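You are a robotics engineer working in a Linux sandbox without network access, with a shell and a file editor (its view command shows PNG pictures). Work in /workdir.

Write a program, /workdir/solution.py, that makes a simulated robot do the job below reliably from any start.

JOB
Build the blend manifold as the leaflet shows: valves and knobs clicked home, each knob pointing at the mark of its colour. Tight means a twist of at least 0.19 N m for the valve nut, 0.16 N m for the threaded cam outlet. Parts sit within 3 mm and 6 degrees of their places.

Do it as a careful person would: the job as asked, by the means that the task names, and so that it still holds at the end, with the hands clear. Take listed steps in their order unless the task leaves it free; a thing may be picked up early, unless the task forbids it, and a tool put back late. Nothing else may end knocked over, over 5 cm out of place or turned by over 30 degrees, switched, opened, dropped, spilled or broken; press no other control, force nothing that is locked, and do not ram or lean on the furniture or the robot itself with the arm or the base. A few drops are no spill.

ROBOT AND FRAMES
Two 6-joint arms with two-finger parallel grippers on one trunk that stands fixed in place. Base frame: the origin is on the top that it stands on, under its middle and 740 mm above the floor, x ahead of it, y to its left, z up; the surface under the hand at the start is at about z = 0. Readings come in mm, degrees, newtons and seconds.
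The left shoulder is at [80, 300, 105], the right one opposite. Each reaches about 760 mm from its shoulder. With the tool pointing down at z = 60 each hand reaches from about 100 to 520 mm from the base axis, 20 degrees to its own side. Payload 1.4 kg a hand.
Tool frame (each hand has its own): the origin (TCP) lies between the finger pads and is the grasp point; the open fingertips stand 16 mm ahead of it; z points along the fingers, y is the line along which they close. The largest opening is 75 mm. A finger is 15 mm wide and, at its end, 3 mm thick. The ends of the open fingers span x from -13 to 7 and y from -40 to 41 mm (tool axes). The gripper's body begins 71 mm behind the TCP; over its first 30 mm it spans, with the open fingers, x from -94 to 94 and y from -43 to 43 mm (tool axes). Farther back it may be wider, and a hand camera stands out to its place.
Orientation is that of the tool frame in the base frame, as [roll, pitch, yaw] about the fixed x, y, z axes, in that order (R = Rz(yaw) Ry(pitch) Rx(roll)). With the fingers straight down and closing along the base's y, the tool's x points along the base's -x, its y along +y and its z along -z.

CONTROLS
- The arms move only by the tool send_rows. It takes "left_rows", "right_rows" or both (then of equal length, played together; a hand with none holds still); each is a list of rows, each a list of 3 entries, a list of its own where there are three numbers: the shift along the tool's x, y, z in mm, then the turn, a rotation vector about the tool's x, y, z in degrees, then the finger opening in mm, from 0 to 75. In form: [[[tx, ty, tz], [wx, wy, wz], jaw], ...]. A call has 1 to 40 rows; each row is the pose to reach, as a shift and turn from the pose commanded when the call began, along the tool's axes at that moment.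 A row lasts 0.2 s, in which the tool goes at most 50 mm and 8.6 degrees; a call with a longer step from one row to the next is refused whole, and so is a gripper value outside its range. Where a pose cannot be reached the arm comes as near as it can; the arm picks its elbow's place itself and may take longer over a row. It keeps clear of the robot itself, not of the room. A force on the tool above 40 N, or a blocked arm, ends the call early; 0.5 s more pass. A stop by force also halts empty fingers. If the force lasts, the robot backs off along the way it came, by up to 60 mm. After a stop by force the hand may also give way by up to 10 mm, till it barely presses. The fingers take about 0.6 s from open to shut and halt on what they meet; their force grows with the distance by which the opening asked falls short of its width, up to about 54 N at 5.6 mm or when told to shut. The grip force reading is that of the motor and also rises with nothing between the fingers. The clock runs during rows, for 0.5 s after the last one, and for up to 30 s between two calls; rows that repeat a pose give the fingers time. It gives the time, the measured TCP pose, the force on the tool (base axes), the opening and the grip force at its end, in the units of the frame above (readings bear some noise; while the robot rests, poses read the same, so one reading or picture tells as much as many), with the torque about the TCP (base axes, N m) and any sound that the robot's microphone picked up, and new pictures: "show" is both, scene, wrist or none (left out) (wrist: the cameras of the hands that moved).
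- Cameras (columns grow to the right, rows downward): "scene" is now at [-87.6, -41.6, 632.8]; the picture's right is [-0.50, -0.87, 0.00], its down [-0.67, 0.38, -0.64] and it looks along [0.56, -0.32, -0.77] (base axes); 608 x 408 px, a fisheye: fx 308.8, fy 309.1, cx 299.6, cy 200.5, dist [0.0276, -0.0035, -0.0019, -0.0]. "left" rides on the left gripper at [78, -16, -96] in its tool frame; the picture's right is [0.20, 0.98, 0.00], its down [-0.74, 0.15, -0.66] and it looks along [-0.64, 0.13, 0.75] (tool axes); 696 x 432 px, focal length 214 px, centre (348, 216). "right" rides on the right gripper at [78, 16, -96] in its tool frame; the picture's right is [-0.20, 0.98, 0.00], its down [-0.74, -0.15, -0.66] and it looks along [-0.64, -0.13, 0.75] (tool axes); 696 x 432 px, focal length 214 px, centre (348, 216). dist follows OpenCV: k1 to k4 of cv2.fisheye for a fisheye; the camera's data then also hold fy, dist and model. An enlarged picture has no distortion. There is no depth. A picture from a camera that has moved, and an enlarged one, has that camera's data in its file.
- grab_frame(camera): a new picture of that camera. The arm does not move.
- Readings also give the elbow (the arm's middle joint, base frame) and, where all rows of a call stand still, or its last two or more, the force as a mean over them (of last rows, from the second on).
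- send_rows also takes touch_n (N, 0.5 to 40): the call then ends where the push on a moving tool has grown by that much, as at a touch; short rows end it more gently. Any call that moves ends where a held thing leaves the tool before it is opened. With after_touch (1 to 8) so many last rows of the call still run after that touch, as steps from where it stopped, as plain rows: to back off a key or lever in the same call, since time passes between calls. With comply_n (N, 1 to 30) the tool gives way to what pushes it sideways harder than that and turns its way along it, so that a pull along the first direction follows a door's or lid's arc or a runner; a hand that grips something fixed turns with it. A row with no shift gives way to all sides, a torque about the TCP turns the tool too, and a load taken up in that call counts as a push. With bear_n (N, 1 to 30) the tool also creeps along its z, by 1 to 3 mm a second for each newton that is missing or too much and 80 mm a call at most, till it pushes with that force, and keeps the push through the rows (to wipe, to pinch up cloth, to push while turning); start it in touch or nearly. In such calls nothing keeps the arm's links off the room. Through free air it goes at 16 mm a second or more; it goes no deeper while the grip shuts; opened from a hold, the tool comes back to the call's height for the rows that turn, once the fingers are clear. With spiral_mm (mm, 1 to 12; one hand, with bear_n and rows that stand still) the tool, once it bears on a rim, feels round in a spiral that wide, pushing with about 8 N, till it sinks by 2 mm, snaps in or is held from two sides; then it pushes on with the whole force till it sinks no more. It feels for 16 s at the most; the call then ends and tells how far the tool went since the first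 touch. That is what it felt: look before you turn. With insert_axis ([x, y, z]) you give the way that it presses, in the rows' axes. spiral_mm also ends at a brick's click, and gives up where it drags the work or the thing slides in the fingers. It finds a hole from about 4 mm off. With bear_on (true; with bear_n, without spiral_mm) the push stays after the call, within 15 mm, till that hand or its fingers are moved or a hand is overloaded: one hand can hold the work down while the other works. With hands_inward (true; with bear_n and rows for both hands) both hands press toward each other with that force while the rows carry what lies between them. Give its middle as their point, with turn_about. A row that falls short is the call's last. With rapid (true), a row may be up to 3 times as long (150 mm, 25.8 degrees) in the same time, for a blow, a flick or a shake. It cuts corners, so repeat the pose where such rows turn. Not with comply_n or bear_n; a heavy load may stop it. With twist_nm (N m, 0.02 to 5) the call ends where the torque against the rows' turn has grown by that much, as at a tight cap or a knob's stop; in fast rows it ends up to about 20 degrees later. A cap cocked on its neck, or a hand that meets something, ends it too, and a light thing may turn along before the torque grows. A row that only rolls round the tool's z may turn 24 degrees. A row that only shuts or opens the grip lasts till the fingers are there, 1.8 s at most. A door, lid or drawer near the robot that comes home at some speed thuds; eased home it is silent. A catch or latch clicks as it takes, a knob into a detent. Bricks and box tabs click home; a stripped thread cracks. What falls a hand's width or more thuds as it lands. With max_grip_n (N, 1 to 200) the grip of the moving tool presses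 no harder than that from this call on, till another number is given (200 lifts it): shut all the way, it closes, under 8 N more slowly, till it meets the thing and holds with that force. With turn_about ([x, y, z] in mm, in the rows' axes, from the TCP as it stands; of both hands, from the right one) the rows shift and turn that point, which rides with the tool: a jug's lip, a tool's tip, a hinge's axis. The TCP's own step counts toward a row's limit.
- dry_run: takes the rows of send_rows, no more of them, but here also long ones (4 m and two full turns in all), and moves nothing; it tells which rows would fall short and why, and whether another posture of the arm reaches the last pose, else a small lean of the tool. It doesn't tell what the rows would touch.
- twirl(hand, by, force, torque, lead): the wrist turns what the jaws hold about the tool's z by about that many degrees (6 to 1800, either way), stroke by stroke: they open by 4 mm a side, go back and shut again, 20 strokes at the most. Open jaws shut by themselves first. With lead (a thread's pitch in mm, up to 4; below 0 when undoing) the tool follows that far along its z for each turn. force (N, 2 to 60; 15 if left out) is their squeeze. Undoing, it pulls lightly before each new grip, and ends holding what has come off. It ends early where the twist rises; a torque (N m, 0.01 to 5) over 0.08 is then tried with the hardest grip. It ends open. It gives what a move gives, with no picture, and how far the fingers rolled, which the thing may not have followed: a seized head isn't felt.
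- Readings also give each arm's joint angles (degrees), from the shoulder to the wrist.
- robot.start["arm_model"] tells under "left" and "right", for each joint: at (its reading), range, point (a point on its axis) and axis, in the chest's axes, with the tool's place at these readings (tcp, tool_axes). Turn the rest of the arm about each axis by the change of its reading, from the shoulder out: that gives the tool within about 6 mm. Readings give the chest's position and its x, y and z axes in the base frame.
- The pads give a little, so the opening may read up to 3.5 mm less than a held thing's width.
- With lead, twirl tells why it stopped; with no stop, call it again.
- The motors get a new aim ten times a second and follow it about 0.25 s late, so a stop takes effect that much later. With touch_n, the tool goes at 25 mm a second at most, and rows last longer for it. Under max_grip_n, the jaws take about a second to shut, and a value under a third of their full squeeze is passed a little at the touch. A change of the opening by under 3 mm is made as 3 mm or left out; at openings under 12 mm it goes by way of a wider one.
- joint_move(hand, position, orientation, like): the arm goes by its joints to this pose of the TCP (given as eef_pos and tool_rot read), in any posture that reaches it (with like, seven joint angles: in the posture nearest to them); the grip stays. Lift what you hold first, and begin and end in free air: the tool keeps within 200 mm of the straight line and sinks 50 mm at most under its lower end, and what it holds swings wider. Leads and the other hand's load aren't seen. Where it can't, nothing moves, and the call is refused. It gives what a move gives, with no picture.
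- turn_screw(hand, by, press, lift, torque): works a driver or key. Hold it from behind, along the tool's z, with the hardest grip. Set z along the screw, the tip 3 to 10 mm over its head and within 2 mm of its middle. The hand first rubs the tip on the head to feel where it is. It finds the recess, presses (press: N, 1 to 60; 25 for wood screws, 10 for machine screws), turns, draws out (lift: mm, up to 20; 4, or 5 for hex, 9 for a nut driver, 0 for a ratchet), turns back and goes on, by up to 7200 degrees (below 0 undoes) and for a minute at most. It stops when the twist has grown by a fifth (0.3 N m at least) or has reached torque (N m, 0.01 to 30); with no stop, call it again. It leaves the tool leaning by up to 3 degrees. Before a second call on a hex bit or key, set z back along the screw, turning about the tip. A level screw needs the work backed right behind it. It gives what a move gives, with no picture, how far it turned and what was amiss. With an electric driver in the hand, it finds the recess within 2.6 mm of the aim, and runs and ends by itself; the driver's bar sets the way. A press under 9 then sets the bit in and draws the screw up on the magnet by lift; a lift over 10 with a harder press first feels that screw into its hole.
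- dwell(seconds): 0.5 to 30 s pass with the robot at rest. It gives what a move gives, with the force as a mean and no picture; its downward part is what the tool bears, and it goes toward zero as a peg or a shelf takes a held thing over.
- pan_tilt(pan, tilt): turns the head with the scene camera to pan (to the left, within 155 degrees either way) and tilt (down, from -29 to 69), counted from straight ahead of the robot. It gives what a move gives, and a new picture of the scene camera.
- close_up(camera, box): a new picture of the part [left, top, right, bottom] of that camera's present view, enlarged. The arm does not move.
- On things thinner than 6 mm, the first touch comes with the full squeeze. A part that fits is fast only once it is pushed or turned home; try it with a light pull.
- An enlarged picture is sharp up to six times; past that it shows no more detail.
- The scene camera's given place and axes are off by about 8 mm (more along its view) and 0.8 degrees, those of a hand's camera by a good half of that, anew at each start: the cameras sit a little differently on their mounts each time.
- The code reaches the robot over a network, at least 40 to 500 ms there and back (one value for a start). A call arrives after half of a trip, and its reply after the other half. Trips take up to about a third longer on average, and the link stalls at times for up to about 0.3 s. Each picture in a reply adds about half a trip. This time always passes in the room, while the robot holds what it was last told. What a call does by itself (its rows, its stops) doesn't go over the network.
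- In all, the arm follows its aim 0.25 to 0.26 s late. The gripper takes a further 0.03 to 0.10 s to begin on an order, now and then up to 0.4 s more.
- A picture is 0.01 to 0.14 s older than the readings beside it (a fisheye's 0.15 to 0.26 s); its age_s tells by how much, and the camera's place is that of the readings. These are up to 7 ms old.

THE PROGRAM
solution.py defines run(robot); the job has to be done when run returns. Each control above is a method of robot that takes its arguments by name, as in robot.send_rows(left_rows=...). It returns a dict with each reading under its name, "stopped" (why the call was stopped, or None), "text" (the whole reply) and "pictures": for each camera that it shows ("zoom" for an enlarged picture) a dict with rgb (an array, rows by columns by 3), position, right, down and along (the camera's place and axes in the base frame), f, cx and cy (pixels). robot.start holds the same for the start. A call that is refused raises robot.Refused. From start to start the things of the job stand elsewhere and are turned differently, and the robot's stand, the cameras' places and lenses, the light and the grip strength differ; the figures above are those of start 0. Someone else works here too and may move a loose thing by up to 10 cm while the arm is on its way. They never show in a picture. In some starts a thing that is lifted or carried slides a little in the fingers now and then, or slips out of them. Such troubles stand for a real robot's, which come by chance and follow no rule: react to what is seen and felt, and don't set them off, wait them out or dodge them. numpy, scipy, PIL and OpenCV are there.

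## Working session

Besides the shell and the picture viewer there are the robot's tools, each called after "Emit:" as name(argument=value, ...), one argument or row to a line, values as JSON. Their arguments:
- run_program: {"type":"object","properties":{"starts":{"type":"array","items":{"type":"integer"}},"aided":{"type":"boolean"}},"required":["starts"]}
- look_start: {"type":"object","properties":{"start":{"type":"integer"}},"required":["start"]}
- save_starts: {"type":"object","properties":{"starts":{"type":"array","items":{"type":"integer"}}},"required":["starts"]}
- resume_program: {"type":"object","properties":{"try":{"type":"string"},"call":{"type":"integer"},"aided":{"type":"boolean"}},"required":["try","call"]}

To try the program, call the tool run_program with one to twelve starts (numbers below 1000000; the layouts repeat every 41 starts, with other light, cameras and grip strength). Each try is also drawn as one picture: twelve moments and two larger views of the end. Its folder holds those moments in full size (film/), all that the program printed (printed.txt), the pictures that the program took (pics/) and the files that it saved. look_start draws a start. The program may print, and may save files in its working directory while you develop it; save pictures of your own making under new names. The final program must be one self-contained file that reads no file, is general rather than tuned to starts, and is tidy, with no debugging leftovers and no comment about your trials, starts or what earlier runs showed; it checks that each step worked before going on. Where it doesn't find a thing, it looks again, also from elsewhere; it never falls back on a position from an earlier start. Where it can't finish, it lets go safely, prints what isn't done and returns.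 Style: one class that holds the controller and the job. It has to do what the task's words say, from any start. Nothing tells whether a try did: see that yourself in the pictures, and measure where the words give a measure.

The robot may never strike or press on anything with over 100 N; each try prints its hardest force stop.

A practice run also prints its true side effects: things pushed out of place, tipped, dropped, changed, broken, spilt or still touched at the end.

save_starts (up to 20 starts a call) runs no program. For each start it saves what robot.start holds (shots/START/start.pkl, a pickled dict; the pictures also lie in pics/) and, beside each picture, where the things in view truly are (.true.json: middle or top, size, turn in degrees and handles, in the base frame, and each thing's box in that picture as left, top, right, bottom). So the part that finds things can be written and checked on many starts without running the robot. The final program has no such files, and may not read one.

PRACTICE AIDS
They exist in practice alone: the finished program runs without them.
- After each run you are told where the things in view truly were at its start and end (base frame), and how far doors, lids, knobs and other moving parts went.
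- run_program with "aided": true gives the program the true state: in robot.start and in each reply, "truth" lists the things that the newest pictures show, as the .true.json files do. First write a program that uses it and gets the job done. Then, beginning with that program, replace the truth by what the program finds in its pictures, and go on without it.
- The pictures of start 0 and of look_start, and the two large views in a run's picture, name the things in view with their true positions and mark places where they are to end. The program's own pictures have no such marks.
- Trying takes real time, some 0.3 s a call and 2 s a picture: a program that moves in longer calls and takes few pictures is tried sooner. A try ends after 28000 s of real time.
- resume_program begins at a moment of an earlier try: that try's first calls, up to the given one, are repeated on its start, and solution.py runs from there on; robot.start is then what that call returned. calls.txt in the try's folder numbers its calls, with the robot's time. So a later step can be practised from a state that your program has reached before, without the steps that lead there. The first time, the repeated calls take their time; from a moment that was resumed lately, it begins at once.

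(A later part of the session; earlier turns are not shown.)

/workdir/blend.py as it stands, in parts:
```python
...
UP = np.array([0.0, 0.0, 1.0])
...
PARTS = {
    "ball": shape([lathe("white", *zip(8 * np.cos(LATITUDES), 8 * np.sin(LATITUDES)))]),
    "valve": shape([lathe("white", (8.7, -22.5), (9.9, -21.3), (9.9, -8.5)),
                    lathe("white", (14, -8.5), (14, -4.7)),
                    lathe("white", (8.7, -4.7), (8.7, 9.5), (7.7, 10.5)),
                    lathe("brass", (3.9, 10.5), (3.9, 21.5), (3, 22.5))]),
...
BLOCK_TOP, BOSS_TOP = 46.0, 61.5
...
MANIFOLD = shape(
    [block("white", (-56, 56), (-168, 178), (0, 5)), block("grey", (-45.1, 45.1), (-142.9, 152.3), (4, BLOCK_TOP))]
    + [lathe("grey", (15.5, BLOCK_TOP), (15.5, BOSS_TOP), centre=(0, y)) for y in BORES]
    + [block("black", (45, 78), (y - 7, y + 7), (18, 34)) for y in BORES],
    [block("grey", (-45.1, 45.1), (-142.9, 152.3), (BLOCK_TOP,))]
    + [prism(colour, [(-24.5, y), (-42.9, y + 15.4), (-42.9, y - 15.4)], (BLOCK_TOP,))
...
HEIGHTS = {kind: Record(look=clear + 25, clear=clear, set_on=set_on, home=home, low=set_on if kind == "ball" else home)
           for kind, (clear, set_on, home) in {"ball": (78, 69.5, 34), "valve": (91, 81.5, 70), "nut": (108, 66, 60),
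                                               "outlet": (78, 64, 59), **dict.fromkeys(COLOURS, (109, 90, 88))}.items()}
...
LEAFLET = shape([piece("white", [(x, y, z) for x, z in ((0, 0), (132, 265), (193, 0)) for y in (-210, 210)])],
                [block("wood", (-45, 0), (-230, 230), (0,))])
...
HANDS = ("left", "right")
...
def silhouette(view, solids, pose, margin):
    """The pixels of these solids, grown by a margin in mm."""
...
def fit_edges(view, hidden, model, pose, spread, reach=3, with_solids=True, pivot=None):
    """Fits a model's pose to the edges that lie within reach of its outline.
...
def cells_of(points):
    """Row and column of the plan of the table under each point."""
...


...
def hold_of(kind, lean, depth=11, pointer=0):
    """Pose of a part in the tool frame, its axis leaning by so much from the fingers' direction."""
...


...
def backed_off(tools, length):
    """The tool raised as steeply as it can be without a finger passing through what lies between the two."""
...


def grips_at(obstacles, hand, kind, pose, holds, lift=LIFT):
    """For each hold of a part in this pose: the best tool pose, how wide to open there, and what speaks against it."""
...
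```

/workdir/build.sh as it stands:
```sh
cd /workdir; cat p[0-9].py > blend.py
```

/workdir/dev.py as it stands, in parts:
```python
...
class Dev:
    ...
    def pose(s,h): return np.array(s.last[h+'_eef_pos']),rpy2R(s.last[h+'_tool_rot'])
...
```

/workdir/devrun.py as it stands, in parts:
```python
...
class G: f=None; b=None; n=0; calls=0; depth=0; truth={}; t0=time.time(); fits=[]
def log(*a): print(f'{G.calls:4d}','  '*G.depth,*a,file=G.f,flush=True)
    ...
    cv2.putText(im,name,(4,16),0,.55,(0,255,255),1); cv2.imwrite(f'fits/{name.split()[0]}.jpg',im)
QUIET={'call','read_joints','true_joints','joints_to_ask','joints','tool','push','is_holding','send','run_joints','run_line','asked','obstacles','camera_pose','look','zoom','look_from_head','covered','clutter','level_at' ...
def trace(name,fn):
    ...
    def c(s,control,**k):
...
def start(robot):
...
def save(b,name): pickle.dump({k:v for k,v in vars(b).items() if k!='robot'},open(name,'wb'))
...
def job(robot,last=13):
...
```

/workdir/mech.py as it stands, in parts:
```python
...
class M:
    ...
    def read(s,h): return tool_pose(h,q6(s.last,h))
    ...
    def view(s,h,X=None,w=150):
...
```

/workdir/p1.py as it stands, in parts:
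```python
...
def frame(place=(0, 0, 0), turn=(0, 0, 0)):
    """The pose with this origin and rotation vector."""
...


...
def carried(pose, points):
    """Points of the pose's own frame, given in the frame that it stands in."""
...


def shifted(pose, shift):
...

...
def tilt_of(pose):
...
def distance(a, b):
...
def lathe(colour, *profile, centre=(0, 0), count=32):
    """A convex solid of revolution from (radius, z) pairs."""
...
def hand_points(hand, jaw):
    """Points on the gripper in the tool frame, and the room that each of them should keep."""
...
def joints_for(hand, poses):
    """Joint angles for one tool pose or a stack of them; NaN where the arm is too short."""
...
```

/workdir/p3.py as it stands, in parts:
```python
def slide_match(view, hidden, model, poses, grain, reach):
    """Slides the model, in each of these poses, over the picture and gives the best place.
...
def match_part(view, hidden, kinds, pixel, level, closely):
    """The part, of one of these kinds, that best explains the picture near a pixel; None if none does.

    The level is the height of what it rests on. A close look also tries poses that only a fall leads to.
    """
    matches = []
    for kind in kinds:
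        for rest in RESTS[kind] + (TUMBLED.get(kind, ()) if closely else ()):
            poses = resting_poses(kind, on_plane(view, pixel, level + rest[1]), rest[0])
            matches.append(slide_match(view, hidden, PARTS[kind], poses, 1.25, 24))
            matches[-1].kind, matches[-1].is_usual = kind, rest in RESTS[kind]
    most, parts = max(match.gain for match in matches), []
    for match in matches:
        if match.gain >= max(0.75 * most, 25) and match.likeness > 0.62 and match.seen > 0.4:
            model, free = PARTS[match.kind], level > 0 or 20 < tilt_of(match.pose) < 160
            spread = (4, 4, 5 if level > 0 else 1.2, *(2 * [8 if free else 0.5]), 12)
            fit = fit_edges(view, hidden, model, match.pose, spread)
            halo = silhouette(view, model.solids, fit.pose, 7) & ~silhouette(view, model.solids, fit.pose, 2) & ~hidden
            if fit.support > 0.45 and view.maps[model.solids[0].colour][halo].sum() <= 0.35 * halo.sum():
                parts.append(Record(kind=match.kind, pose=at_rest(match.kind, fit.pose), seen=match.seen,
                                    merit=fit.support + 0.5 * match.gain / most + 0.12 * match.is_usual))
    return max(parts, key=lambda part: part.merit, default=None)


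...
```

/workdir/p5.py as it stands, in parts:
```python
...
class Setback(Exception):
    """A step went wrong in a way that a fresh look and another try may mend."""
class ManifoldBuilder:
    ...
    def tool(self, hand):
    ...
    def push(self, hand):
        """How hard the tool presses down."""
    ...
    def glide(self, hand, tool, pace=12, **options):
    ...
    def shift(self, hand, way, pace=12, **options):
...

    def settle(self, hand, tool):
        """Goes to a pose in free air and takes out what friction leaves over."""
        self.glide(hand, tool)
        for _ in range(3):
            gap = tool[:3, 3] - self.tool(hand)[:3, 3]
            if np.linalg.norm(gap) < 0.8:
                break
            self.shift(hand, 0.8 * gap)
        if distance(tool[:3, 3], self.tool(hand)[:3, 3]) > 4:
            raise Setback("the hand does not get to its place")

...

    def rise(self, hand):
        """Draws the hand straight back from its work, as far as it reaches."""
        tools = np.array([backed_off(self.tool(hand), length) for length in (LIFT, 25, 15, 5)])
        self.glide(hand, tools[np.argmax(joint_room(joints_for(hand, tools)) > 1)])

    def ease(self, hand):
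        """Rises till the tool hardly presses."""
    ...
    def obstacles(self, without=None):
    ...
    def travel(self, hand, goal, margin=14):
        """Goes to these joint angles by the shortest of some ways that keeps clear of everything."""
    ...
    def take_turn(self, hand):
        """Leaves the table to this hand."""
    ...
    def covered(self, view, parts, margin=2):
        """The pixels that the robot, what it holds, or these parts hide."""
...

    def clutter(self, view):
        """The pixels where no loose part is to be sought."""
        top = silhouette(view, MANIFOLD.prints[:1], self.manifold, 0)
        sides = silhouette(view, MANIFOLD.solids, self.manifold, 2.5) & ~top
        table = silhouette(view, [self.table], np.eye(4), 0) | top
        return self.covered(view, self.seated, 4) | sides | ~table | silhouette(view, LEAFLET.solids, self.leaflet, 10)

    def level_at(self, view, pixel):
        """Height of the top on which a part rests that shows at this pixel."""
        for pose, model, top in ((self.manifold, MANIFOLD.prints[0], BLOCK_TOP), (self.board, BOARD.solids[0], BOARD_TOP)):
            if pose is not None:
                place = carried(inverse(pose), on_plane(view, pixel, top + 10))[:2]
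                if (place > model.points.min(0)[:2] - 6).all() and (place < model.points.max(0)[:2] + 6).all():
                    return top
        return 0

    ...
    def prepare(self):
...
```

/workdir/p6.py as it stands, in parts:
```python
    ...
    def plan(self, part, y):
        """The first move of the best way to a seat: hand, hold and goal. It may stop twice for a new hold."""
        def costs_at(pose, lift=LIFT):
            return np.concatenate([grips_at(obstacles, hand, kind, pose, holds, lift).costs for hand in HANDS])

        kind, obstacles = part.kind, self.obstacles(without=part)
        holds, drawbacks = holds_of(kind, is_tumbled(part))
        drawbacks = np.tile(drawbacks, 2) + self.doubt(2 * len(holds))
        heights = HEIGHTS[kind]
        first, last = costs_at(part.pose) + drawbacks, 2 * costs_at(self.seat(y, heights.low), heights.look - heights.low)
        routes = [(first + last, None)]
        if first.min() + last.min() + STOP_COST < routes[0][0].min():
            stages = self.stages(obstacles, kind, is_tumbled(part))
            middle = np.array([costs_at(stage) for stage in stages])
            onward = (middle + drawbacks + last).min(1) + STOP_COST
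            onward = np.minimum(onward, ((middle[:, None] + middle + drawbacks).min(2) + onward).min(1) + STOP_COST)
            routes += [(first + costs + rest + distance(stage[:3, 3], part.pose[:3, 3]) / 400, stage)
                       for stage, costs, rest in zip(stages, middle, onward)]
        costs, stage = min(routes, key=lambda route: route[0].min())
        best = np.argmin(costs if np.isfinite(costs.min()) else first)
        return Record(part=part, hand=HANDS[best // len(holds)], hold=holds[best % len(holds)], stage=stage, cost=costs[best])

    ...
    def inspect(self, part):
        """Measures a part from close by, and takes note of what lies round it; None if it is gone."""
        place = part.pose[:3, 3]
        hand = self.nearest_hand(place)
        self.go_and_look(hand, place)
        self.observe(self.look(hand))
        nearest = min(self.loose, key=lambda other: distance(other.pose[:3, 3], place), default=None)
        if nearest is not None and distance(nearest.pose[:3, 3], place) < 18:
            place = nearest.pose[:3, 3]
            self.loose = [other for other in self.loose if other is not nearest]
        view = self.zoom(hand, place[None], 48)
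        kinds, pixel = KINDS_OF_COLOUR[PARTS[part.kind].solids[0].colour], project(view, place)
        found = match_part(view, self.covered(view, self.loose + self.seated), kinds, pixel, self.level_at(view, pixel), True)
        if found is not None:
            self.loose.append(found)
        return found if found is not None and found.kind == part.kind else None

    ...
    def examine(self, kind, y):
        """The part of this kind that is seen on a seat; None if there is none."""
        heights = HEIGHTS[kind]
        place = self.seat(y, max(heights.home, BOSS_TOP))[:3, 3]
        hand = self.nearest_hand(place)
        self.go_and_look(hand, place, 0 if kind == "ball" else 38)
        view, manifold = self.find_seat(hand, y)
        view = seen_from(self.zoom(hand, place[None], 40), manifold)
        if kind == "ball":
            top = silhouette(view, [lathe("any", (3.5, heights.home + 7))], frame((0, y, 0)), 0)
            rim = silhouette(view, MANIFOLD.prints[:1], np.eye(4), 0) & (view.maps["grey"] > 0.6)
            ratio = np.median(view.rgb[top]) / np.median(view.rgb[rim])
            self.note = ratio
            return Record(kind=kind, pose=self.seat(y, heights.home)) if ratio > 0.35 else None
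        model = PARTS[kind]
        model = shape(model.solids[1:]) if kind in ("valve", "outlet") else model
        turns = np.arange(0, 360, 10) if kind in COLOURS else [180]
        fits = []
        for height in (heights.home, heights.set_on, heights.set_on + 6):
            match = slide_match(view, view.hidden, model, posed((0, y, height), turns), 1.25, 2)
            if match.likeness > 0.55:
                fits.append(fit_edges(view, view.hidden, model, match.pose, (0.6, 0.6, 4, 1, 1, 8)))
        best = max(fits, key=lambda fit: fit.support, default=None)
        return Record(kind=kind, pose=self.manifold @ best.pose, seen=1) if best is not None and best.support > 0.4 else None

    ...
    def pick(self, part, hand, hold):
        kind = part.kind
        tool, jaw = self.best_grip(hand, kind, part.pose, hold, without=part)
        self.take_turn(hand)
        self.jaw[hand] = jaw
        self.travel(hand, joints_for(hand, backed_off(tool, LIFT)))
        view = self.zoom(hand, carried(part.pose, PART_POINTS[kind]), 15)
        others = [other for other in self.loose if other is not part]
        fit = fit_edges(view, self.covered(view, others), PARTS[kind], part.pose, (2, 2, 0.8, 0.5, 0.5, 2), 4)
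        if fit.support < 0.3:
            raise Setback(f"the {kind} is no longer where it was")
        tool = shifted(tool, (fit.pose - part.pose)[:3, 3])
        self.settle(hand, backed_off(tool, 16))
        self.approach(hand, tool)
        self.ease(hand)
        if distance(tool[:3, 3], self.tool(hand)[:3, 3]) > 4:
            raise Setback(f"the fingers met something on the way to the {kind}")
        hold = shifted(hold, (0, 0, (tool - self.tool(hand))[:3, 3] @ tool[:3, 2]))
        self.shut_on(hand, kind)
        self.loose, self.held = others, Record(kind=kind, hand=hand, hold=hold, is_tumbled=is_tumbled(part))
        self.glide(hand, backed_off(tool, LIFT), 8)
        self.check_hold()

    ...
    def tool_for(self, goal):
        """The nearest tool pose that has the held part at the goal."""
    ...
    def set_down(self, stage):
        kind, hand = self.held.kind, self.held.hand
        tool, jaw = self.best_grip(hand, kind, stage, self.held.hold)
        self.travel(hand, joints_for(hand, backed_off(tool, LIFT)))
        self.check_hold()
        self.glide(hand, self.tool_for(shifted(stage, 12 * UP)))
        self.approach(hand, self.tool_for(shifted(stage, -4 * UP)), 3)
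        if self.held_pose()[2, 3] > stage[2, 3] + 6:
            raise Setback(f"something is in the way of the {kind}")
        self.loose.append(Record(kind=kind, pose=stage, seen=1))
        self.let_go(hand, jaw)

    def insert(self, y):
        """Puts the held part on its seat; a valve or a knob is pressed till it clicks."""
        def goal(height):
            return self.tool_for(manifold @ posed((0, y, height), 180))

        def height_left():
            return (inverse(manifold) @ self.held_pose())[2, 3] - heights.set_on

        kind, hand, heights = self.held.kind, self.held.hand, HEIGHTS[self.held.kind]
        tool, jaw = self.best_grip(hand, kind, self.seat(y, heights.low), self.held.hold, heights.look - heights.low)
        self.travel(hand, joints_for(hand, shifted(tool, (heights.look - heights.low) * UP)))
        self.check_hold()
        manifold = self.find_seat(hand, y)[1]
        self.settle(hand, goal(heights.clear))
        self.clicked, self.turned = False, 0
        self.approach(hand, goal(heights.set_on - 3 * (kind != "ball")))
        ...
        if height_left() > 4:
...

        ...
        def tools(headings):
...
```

View /workdir/m1.png

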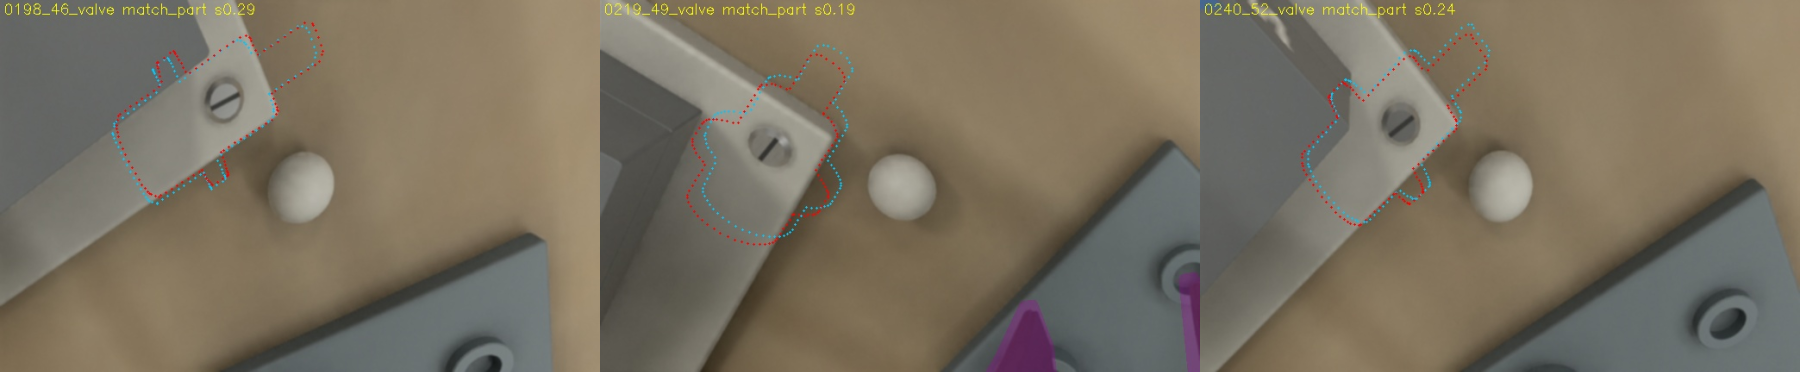

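```bash
cd /workdir && python - <<'E'
s=open('p3.py').read()
s=s.replace('''    most, parts = max(match.gain for match in matches), []
    for match in matches:
        if match.gain >= max(0.75 * most, 25) and''','''    most, parts = max(match.gain for match in matches), []
    for match in matches:
        rival = max(other.gain for other in matches if other.kind == match.kind)
        if match.gain >= max(0.75 * rival, 25) and''')
s=s.replace("poses, 1.25, 24))","poses, 1.25, 16 if closely else 24))")
open('p3.py','w').write(s)
s=open('p6.py').read()
s=s.replace('''        found = match_part(view, self.covered(view, self.loose + self.seated), kinds, pixel, self.level_at(view, pixel), True)''','''        hidden = self.clutter(view) | self.covered(view, self.loose)
        found = match_part(view, hidden, kinds, pixel, self.level_at(view, pixel), True)''')
s=s.replace('''        fit = fit_edges(view, self.covered(view, others), PARTS[kind], part.pose, (2, 2, 0.8, 0.5, 0.5, 2), 4)
''','''        hidden = self.covered(view, others) | self.manifold_sides(view) & (part.pose[2, 3] < BLOCK_TOP)
        match = slide_match(view, hidden, PARTS[kind], part.pose[None], 1.25, 10)
        fit = fit_edges(view, hidden, PARTS[kind], match.pose, (2, 2, 0.8, 0.5, 0.5, 2))
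''')
open('p6.py','w').write(s)
s=open('p5.py').read()
a=s.index("    def clutter"); b=s.index("    def level_at")
s=s[:a]+'''    def manifold_sides(self, view):
        return silhouette(view, MANIFOLD.solids, self.manifold, 2.5) & ~silhouette(view, MANIFOLD.prints[:1], self.manifold, 0)

    def clutter(self, view):
        """The pixels where no loose part is to be sought."""
        table = silhouette(view, [self.table], np.eye(4), 0) | silhouette(view, MANIFOLD.prints[:1], self.manifold, 0)
        leaflet = silhouette(view, LEAFLET.solids, self.leaflet, 10)
        return self.covered(view, self.seated, 4) | self.manifold_sides(view) | leaflet | ~table

'''+s[b:]
open('p5.py','w').write(s)
s=open('devrun.py').read()
s=s.replace("'ease','rise'","'manifold_sides','lookouts','ease','rise'")
open('devrun.py','w').write(s)
E
sh build.sh; cat > solution.py <<'E'
import sys; sys.path.insert(0,'/workdir')
from devrun import *
def run(robot):
    b=start(robot); b.prepare(); save(b,f'state_0_{G.calls}.pkl')
    ob=b.obstacles()
    for hand,pl in (('left',[(330,20),(250,300),(450,200),(180,130)]),('right',[(250,-20),(230,-450),(450,-420),(300,-650),'m','n'])):
        b.take_turn(hand); b.jaw[hand]=20
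        for p in pl:
          try:
            if isinstance(p,str): P0=carried(b.manifold,(0,75 if p=='m' else -75,BLOCK_TOP))
            else:
                pts=np.array([(p[0]+i,p[1]+j,0) for i in range(-90,91,10) for j in range(-90,91,10)],float); c=cells_of(pts); r=ob[0][1][c[:,0],c[:,1]]
                P0=pts[np.argmax(r.clip(0,45)-np.linalg.norm(pts[:,:2]-p,axis=1)/20)]
            g=grips_at(ob,hand,'ball',frame(P0+[0,0,8]),hold_of('ball',0)[None]); T=g.tools[0]
            if not np.isfinite(g.costs[0]): continue
            b.travel(hand,joints_for(hand,backed_off(T,30))); b.glide(hand,backed_off(T,6)); o=[]
            for k in range(2):
                b.glide(hand,shifted(T,[0,0,-12]),1,touch_n=3); o.append((round(carried(b.tool(hand),hand_points(hand,20)[0])[:,2].min()-P0[2],1),b.push(hand)))
            log('=== TOUCH',hand,P0.round(),f't{180-tilt_of(T):.0f}',*[f'z{a} F{f}' for a,f in o]); b.rise(hand)
          except Setback as e: log('=== no',e)
E
```

```text
(no output)
```

Emit:
run_program(
  starts=[0,24,5],
)

```text
start 0: the program ran to its end; ended at 309 s after 137 calls; force stops 0; side effects: none; picture: runs/031_start0/film.png
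truly, at the start (base frame, mm): check ball middle [476.0, 63.0, 8.0], turned -139.0 degrees; metering valve middle [304.0, 201.0, 14.0], turned 130.0 degrees; valve nut middle [337.0, -437.0, 9.0], turned 37.0 degrees; blue knob middle [281.0, -708.0, 10.0], turned 76.0 degrees; metering valve middle [411.0, 132.0, 14.0], turned -174.0 degrees; valve nut middle [423.0, -329.0, 9.0], turned 15.0 degrees; yellow knob middle [194.0, -427.0, 10.0], turned 56.0 degrees; metering valve middle [301.0, 74.0, 23.0], turned -61.0 degrees; valve nut middle [242.0, -505.0, 9.0], turned -99.0 degrees; green knob middle [340.0, -527.0, 10.0], turned 165.0 degrees; threaded cam outlet middle [391.0, 203.0, 14.0], turned 97.0 degrees; manifold parts board middle [253.0, 111.0, 9.0], turned -95.0 degrees; leaflet middle [581.0, -203.0, 133.0], turned -90.0 degrees
truly, at the end (base frame, mm): check ball middle [476.0, 63.0, 8.0], turned -139.0 degrees; check ball middle [246.0, -10.0, 8.0], turned -83.0 degrees; metering valve middle [304.0, 201.0, 14.0], turned 130.0 degrees; valve nut middle [337.0, -437.0, 9.0], turned 37.0 degrees; blue knob middle [281.0, -708.0, 10.0], turned 76.0 degrees; metering valve middle [411.0, 132.0, 14.0], turned -174.0 degrees; valve nut middle [423.0, -329.0, 9.0], turned 15.0 degrees; yellow knob middle [194.0, -427.0, 10.0], turned 56.0 degrees; metering valve middle [301.0, 74.0, 23.0], turned -61.0 degrees; valve nut middle [242.0, -505.0, 9.0], turned -99.0 degrees; green knob middle [340.0, -527.0, 10.0], turned 165.0 degrees; threaded cam outlet middle [391.0, 203.0, 14.0], turned 97.0 degrees; leaflet middle [581.0, -203.0, 133.0], turned -90.0 degrees; manifold parts board middle [253.0, 111.0, 9.0], turned -95.0 degrees

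start 24: the program ran to its end; ended at 285 s after 137 calls; force stops 0; side effects: none; picture: runs/031_start24/film.png
truly, at the start (base frame, mm): check ball middle [356.0, 127.0, 8.0], turned -66.0 degrees; metering valve middle [238.0, 192.0, 14.0], turned 47.0 degrees; valve nut middle [437.0, -311.0, 9.0], turned 40.0 degrees; blue knob middle [719.0, -342.0, 10.0], turned -19.0 degrees; metering valve middle [306.0, 159.0, 14.0], turned 78.0 degrees; valve nut middle [609.0, -535.0, 9.0], turned 9.0 degrees; yellow knob middle [589.0, -144.0, 10.0], turned -169.0 degrees; metering valve middle [311.0, 34.0, 12.0], turned 108.0 degrees; valve nut middle [380.0, -355.0, 9.0], turned -84.0 degrees; green knob middle [631.0, -332.0, 10.0], turned 168.0 degrees; threaded cam outlet middle [370.0, 49.0, 14.0], turned 36.0 degrees; manifold parts board middle [189.0, 69.0, 9.0], turned -46.0 degrees; leaflet middle [666.0, -5.0, 133.0], turned -43.0 degrees
truly, at the end (base frame, mm): check ball middle [250.0, 125.0, 8.0], turned -111.0 degrees; check ball middle [356.0, 127.0, 8.0], turned -66.0 degrees; check ball middle [136.0, 25.0, 8.0], turned -121.0 degrees; metering valve middle [238.0, 192.0, 14.0], turned 47.0 degrees; valve nut middle [437.0, -311.0, 9.0], turned 40.0 degrees; blue knob middle [719.0, -342.0, 10.0], turned -19.0 degrees; metering valve middle [306.0, 159.0, 14.0], turned 78.0 degrees; valve nut middle [609.0, -535.0, 9.0], turned 9.0 degrees; yellow knob middle [589.0, -144.0, 10.0], turned -169.0 degrees; metering valve middle [311.0, 34.0, 12.0], turned 108.0 degrees; valve nut middle [380.0, -355.0, 9.0], turned -84.0 degrees; green knob middle [631.0, -332.0, 10.0], turned 168.0 degrees; threaded cam outlet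 middle [370.0, 49.0, 14.0], turned 36.0 degrees; leaflet middle [666.0, -5.0, 133.0], turned -43.0 degrees; scrap tray middle [-516.0, 799.0, 20.0], turned -45.0 degrees; manifold parts board middle [189.0, 69.0, 9.0], turned -46.0 degrees

start 5: the program ran to its end; ended at 318 s after 135 calls; force stops 0; side effects: none; picture: runs/031_start5/film.png
truly, at the start (base frame, mm): check ball middle [464.0, 44.0, 8.0], turned -35.0 degrees; check ball middle [490.0, 54.0, 8.0], turned 176.0 degrees; metering valve middle [313.0, 262.0, 12.0], turned 12.0 degrees; valve nut middle [173.0, -412.0, 9.0], turned -55.0 degrees; blue knob middle [563.0, -583.0, 10.0], turned 119.0 degrees; metering valve middle [414.0, 3.0, 12.0], turned -147.0 degrees; valve nut middle [210.0, -331.0, 9.0], turned 45.0 degrees; yellow knob middle [472.0, -412.0, 10.0], turned 15.0 degrees; metering valve middle [248.0, -40.0, 14.0], turned -53.0 degrees; valve nut middle [322.0, -536.0, 9.0], turned 54.0 degrees; green knob middle [397.0, -472.0, 10.0], turned -9.0 degrees; threaded cam outlet middle [485.0, 102.0, 14.0], turned 49.0 degrees; manifold parts board middle [294.0, 81.0, 9.0], turned -100.0 degrees
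truly, at the end (base frame, mm): check ball middle [464.0, 44.0, 8.0], turned -35.0 degrees; check ball middle [490.0, 54.0, 8.0], turned 176.0 degrees; metering valve middle [313.0, 262.0, 12.0], turned 12.0 degrees; valve nut middle [173.0, -412.0, 9.0], turned -55.0 degrees; blue knob middle [563.0, -583.0, 10.0], turned 119.0 degrees; metering valve middle [414.0, 3.0, 12.0], turned -147.0 degrees; valve nut middle [210.0, -331.0, 9.0], turned 45.0 degrees; yellow knob middle [472.0, -412.0, 10.0], turned 15.0 degrees; metering valve middle [248.0, -40.0, 14.0], turned -53.0 degrees; valve nut middle [322.0, -536.0, 9.0], turned 54.0 degrees; green knob middle [397.0, -472.0, 10.0], turned -9.0 degrees; threaded cam outlet middle [485.0, 102.0, 14.0], turned 49.0 degrees; leaflet middle [645.0, -177.0, 133.0], turned -93.0 degrees; manifold parts board middle [294.0, 81.0, 9.0], turned -100.0 degrees
```

```bash
cd /workdir && grep === runs/031*/log.txt | sed 's/.*_start//;s/log.txt: *[0-9]* *===//' 
```

```text
0/ TOUCH left [370.  60.   0.] t0 z-1.0 F0.7 z-0.7 F0.5
0/ TOUCH left [250. 300.   0.] t0 z0.1 F1.6 z0.4 F-0.3
0/ TOUCH left [470. 200.   0.] t0 z-2.1 F1.0 z-2.1 F-0.2
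0/ TOUCH left [150. 130.   0.] t0 z2.2 F0.8 z2.0 F1.4
0/ TOUCH right [190. -20.   0.] t0 z3.3 F0.8 z3.3 F0.5
0/ TOUCH right [ 260. -430.    0.] t0 z0.1 F0.8 z0.1 F1.4
0/ TOUCH right [ 430. -440.    0.] t0 z-0.1 F1.1 z-0.1 F1.1
0/ TOUCH right [ 300. -640.    0.] t0 z2.9 F2.0 z3.4 F-1.0
0/ TOUCH right [ 302. -126.   46.] t0 z0.8 F0.9 z0.7 F0.1
0/ TOUCH right [ 303. -276.   46.] t0 z-0.5 F0.8 z-0.6 F1.5
24/ TOUCH left [310.  90.   0.] t0 z-1.8 F2.5 z-1.4 F2.3
24/ TOUCH left [250. 300.   0.] t0 z-1.2 F1.1 z-1.2 F2.0
24/ TOUCH left [450. 200.   0.] t0 z6.4 F-0.6 z3.4 F-0.3
24/ TOUCH left [170. 210.   0.] t0 z-0.6 F1.3 z-0.7 F-0.3
24/ TOUCH right [210. -70.   0.] t0 z1.5 F-0.1 z1.5 F1.7
24/ TOUCH right [ 230. -450.    0.] t0 z1.4 F3.5 z1.4 F2.0
24/ TOUCH right [ 450. -420.    0.] t0 z9.6 F-0.2 z9.4 F-0.8
24/ TOUCH right [ 300. -650.    0.] t0 z7.6 F-1.1 z-8.1 F1.3
24/ TOUCH right [370. -91.  46.] t0 z-0.1 F2.3 z-0.4 F1.6
24/ TOUCH right [ 475. -198.   46.] t0 z-1.2 F0.9 z-1.2 F1.1
5/ TOUCH left [400.  70.   0.] t0 z0.3 F0.6 z0.7 F-0.5
5/ TOUCH left [250. 300.   0.] t0 z-0.6 F1.9 z-0.6 F0.3
5/ TOUCH left [450. 200.   0.] t0 z-4.4 F2.3 z-4.0 F-0.4
5/ TOUCH left [180. 130.   0.] t0 z0.5 F0.9 z0.5 F1.6
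5/ TOUCH right [190. -20.   0.] t0 z3.3 F1.7 z3.3 F0.5
5/ TOUCH right [ 240. -460.    0.] t0 z0.9 F2.0 z0.9 F2.0
5/ TOUCH right [ 470. -480.    0.] t0 z1.5 F0.9 z1.5 F-0.3
5/ TOUCH right [ 300. -650.    0.] t0 z3.6 F3.0 z3.7 F1.2
5/ TOUCH right [ 358. -184.   46.] t0 z0.6 F2.5 z0.7 F0.2
5/ TOUCH right [ 356. -334.   46.] t0 z0.4 F2.8 z0.1 F0.8
```

```bash
cd /workdir && grep -B5 -e 'TOUCH right \[ 450' -e 'TOUCH left \[450' -e 'TOUCH right \[ 230' runs/031_start24/log.txt | cut -c1-220
```

```text
  91  . l 22  [436.1 202.6  52.6] t0 r62 F [3.7, -0.5, -0.5] Tz -0.05 w 19.6  
  92  . l 2  [449.9 200.3  49.5] t0 r69 F [-3.5, 0.7, 0.6] Tz -0.03 w 19.6  
  93  . l 4  [449.  201.1  26.9] t0 r69 F [0.5, 0.2, 0.5] Tz -0.01 w 19.6  
  94  . l 21 {'touch_n': 3} [448.3 200.5  22.5] t1 r69 F [2.8, 0.0, -0.6] Tz 0.0 w 19.6 stopped in row 6 (left hand): the force on the tool changed by as much 
  95  . l 17 {'touch_n': 3} [448.8 200.4  19.4] t0 r69 F [0.0, 0.1, -0.3] Tz 0.03 w 19.6 stopped in row 5 (left hand): the force on the tool changed by as much 
  95  === TOUCH left [450. 200.   0.] t0 z6.4 F-0.6 z3.4 F-0.3
--
 110  . r 4  [212.3 -70.4  51.3] t0 r94 F [-0.2, 1.0, -1.0] Tz 0.01 w 19.6  
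 111  . r 15  [ 229.2 -448.8   50.1] t0 r98 F [0.3, 0.2, -0.4] Tz -0.01 w 19.6  
 112  . r 4  [ 229.6 -449.3   26.8] t0 r99 F [-0.5, -0.4, 0.8] Tz -0.01 w 19.6  
 113  . r 20 {'touch_n': 3} [ 229.4 -449.6   17.4] t0 r99 F [1.6, -0.7, 3.5] Tz 0.0 w 19.6 stopped in row 12 (right hand): the force on the tool changed by as mu 
 114  . r 12 {'touch_n': 3} [ 229.1 -449.9   17.4] t0 r99 F [-0.2, -0.3, 2.0] Tz 0.0 w 19.6 stopped in row 3 (right hand): the force on the tool changed by as muc 
 114  === TOUCH right [ 230. -450.    0.] t0 z1.4 F3.5 z1.4 F2.0
 115  . r 4  [ 228.7 -449.4   50.9] t0 r99 F [0.8, -0.4, -0.8] Tz 0.0 w 19.6  
 116  . r 8  [ 450.4 -420.3   49.7] t0 r98 F [2.2, -1.5, 0.7] Tz -0.03 w 19.6  
 117  . r 4  [ 449.8 -420.8   27.6] t0 r98 F [-0.1, -0.8, 1.0] Tz 0.01 w 19.6  
 118  . r 21 {'touch_n': 3} [ 449.8 -419.2   25.7] t0 r98 F [1.3, -1.3, -0.2] Tz 0.01 w 19.6 stopped in row 4 (right hand): the force on the tool changed by as muc 
 119  . r 20 {'touch_n': 3} [ 450.2 -419.4   25.4] t0 r98 F [0.9, 0.2, -0.8] Tz -0.01 w 19.6 stopped in row 2 (right hand): the force on the tool changed by as muc 
 119  === TOUCH right [ 450. -420.    0.] t0 z9.6 F-0.2 z9.4 F-0.8
```

```bash
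cd /workdir && python - <<'E'
s=open('p5.py').read()
a=s.index("    def settle"); b=s.index("    def rise")
s=s[:a]+'''    def settle(self, hand, tool, tolerance=1.5):
        """Goes to a pose in free air and takes out what friction leaves over."""
        self.glide(hand, tool)
        for _ in range(3):
            gap = tool[:3, 3] - self.tool(hand)[:3, 3]
            if np.linalg.norm(gap * (1, 1, 0.3)) < tolerance:
                break
            self.shift(hand, 0.7 * gap)
        if distance(tool[:3, 3], self.tool(hand)[:3, 3]) > 5:
            raise Setback("the hand does not get to its place")

    def approach(self, hand, tool):
        """Goes slowly toward a pose until the tool meets something. Friction can feign a touch, so it tries twice."""
        for force in (7, 12):
            if not self.glide(hand, tool, 2, touch_n=force):
                break
        self.ease(hand)

'''+s[b:]
open('p5.py','w').write(s)
s=open('p6.py').read()
s=s.replace("part.pose[None], 1.25, 10)","part.pose[None], 1.25, 14)").replace("(2, 2, 0.8, 0.5, 0.5, 2))","(3, 3, 2, 0.5, 0.5, 2))")
s=s.replace("""        self.approach(hand, tool)
        self.ease(hand)
        if distance(tool[:3, 3], self.tool(hand)[:3, 3]) > 4:""","""        self.approach(hand, tool)
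        if distance(tool[:3, 3], self.tool(hand)[:3, 3]) > 5:""")
s=s.replace("self.tool_for(shifted(stage, -4 * UP)), 3)","self.tool_for(shifted(stage, -5 * UP)))").replace("stage[2, 3] + 6","stage[2, 3] + 7")
s=s.replace("self.settle(hand, goal(heights.clear))","self.settle(hand, goal(heights.clear), 0.7)")
s=s.replace('''            top = silhouette(view, [lathe("any", (3.5, heights.home + 7))], frame((0, y, 0)), 0)
''','''            top = np.all([silhouette(view, [lathe("any", disc)], frame((0, y, 0)), 0)
                          for disc in ((4.5, heights.home + 6), (8.5, BOSS_TOP))], axis=0) & ~view.hidden
            if top.sum() < 30:
                raise Setback("the camera does not see into the bore")
''').replace("ratio > 0.35","ratio > 0.2")
s=s.replace("costs_at(part.pose) + drawbacks, 2 *","costs_at(part.pose) + drawbacks + switching, 2 *")
s=s.replace('''        heights = HEIGHTS[kind]
        first, last''','''        heights, switching = HEIGHTS[kind], np.repeat([hand != self.hand for hand in HANDS], len(holds))
        first, last''')
open('p6.py','w').write(s)
E
sh build.sh; ls runs/030*/state*; echo "030_start0 178" > resume.txt; cat > solution.py <<'E'
import sys; sys.path.insert(0,'/workdir')
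from devrun import *
def run(robot): blend.ATTEMPTS=2; job(robot,7)
E
cat > L.sh <<'E'
# usage: L.sh RUN FROM TO  -> log lines by call number, without noise
awk -v a=$2 -v b=$3 '$1+0>=a && $1+0<=b || $1!~/^[0-9]+$/' /workdir/runs/$1*/log.txt | grep -v -e loose -e 'observe' -e 'go_and_look' -e 'candidates' -e '-> \[{' -e 'find_seat [lr]' -e 'check_hold$' -e '^ *\(left\|right\|scene\) \[' | sed 's/stopped in row \([0-9]*\) ([a-z]* hand)/STOP\1/; s/the force on the tool changed.*/touch/; s/  */ /g' | cut -c1-${4:-150}
E
```

```text
runs/030_start0/state_0_78.pkl
runs/030_start0/state_1_137.pkl
runs/030_start0/state_2_178.pkl
```

Emit:
resume_program(
  try="runs/030_start0",
  call=178,
)

```text
start 0: the program ran to its end; ended at 710 s after 164 calls; force stops 0; side effects: none; picture: runs/032_start0/film.png
truly, at the start (base frame, mm): check ball middle [476.0, 63.0, 8.0], turned -139.0 degrees; metering valve middle [304.0, 201.0, 14.0], turned 130.0 degrees; valve nut middle [337.0, -437.0, 9.0], turned 37.0 degrees; blue knob middle [281.0, -708.0, 10.0], turned 76.0 degrees; metering valve middle [411.0, 132.0, 14.0], turned -174.0 degrees; valve nut middle [423.0, -329.0, 9.0], turned 15.0 degrees; yellow knob middle [194.0, -427.0, 10.0], turned 56.0 degrees; metering valve middle [301.0, 74.0, 23.0], turned -61.0 degrees; valve nut middle [242.0, -505.0, 9.0], turned -99.0 degrees; green knob middle [340.0, -527.0, 10.0], turned 165.0 degrees; threaded cam outlet middle [391.0, 203.0, 14.0], turned 97.0 degrees; manifold parts board middle [253.0, 111.0, 9.0], turned -95.0 degrees; leaflet middle [581.0, -203.0, 133.0], turned -90.0 degrees
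truly, at the end (base frame, mm): metering valve middle [300.0, -92.0, 70.0], turned 58.0 degrees; valve nut middle [337.0, -437.0, 9.0], turned 37.0 degrees; blue knob middle [281.0, -708.0, 10.0], turned 76.0 degrees; metering valve middle [407.0, 177.0, 14.0], turned 95.0 degrees; valve nut middle [423.0, -329.0, 9.0], turned 15.0 degrees; yellow knob middle [194.0, -427.0, 10.0], turned 56.0 degrees; metering valve middle [300.0, -167.0, 70.0], turned 29.0 degrees; valve nut middle [242.0, -505.0, 9.0], turned -99.0 degrees; green knob middle [340.0, -527.0, 10.0], turned 165.0 degrees; threaded cam outlet middle [391.0, 203.0, 14.0], turned 97.0 degrees; manifold parts board middle [253.0, 109.0, 9.0], turned -96.0 degrees
```

```bash
cd /workdir && grep -e SETBACK -e ratio -e === -A0 runs/032*/log.txt | grep -v -e '^--' | cut -c1-140 | head -40; tail -12 runs/032*/log.txt | cut -c1-160
```

```text
 178  === STEP 2 ('ball', -37.5) t 376.2 real 0
 216       ratio 0.46920538
 216  === STEP 3 ('valve', 112.5) t 447.5 real 74
 247        SETBACK there is no clear way
 252       ratio 0.46920538
 252  === STEP 4 ('valve', 37.5) t 526.0 real 161
 279       ratio 0.46920538
 279    SETBACK the valve does not sit right
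 284       ratio 0.46920538
 305       ratio 0.46920538
 305  === STEP 5 ('valve', -37.5) t 628.6 real 272
 312      SETBACK there is no way to take the valve to its seat
 320       ratio 0.46920538
 340      SETBACK there is no way to take the valve to its seat
 342  === FAILED Traceback (most recent call last):
    save(b,f'state_{n}_{G.calls}.pkl'); log('=== STEP',n,STEPS[n],'t',b.reading['time_s'],'real',round(time.time()-G.t0)); b.insist(b.attemp
 340  Setback: there is no way to take the valve to its seat.
 340  recover
 341    . l 3  [412.8 223.2  97.2] t12 r48 F [-1.2, 0.6, 0.3] Tz -0.03 w 59.3  
 342    . l 4  [410.9 226.5 131.3] t12 r48 F [-3.1, -0.2, -1.7] Tz 0.0 w 59.3  
 342  === FAILED Traceback (most recent call last):
  File "/workdir/devrun.py", line 72, in job
    save(b,f'state_{n}_{G.calls}.pkl'); log('=== STEP',n,STEPS[n],'t',b.reading['time_s'],'real',round(time.time()-G.t0)); b.insist(b.attempt,n)
                                                                                                                           ~~~~~~~~^^^^^^^^^^^^^
  File "/workdir/blend.py", line 1588, in insist
    raise Setback("a step has failed again and again")
blend.Setback: a step has failed again and again
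```

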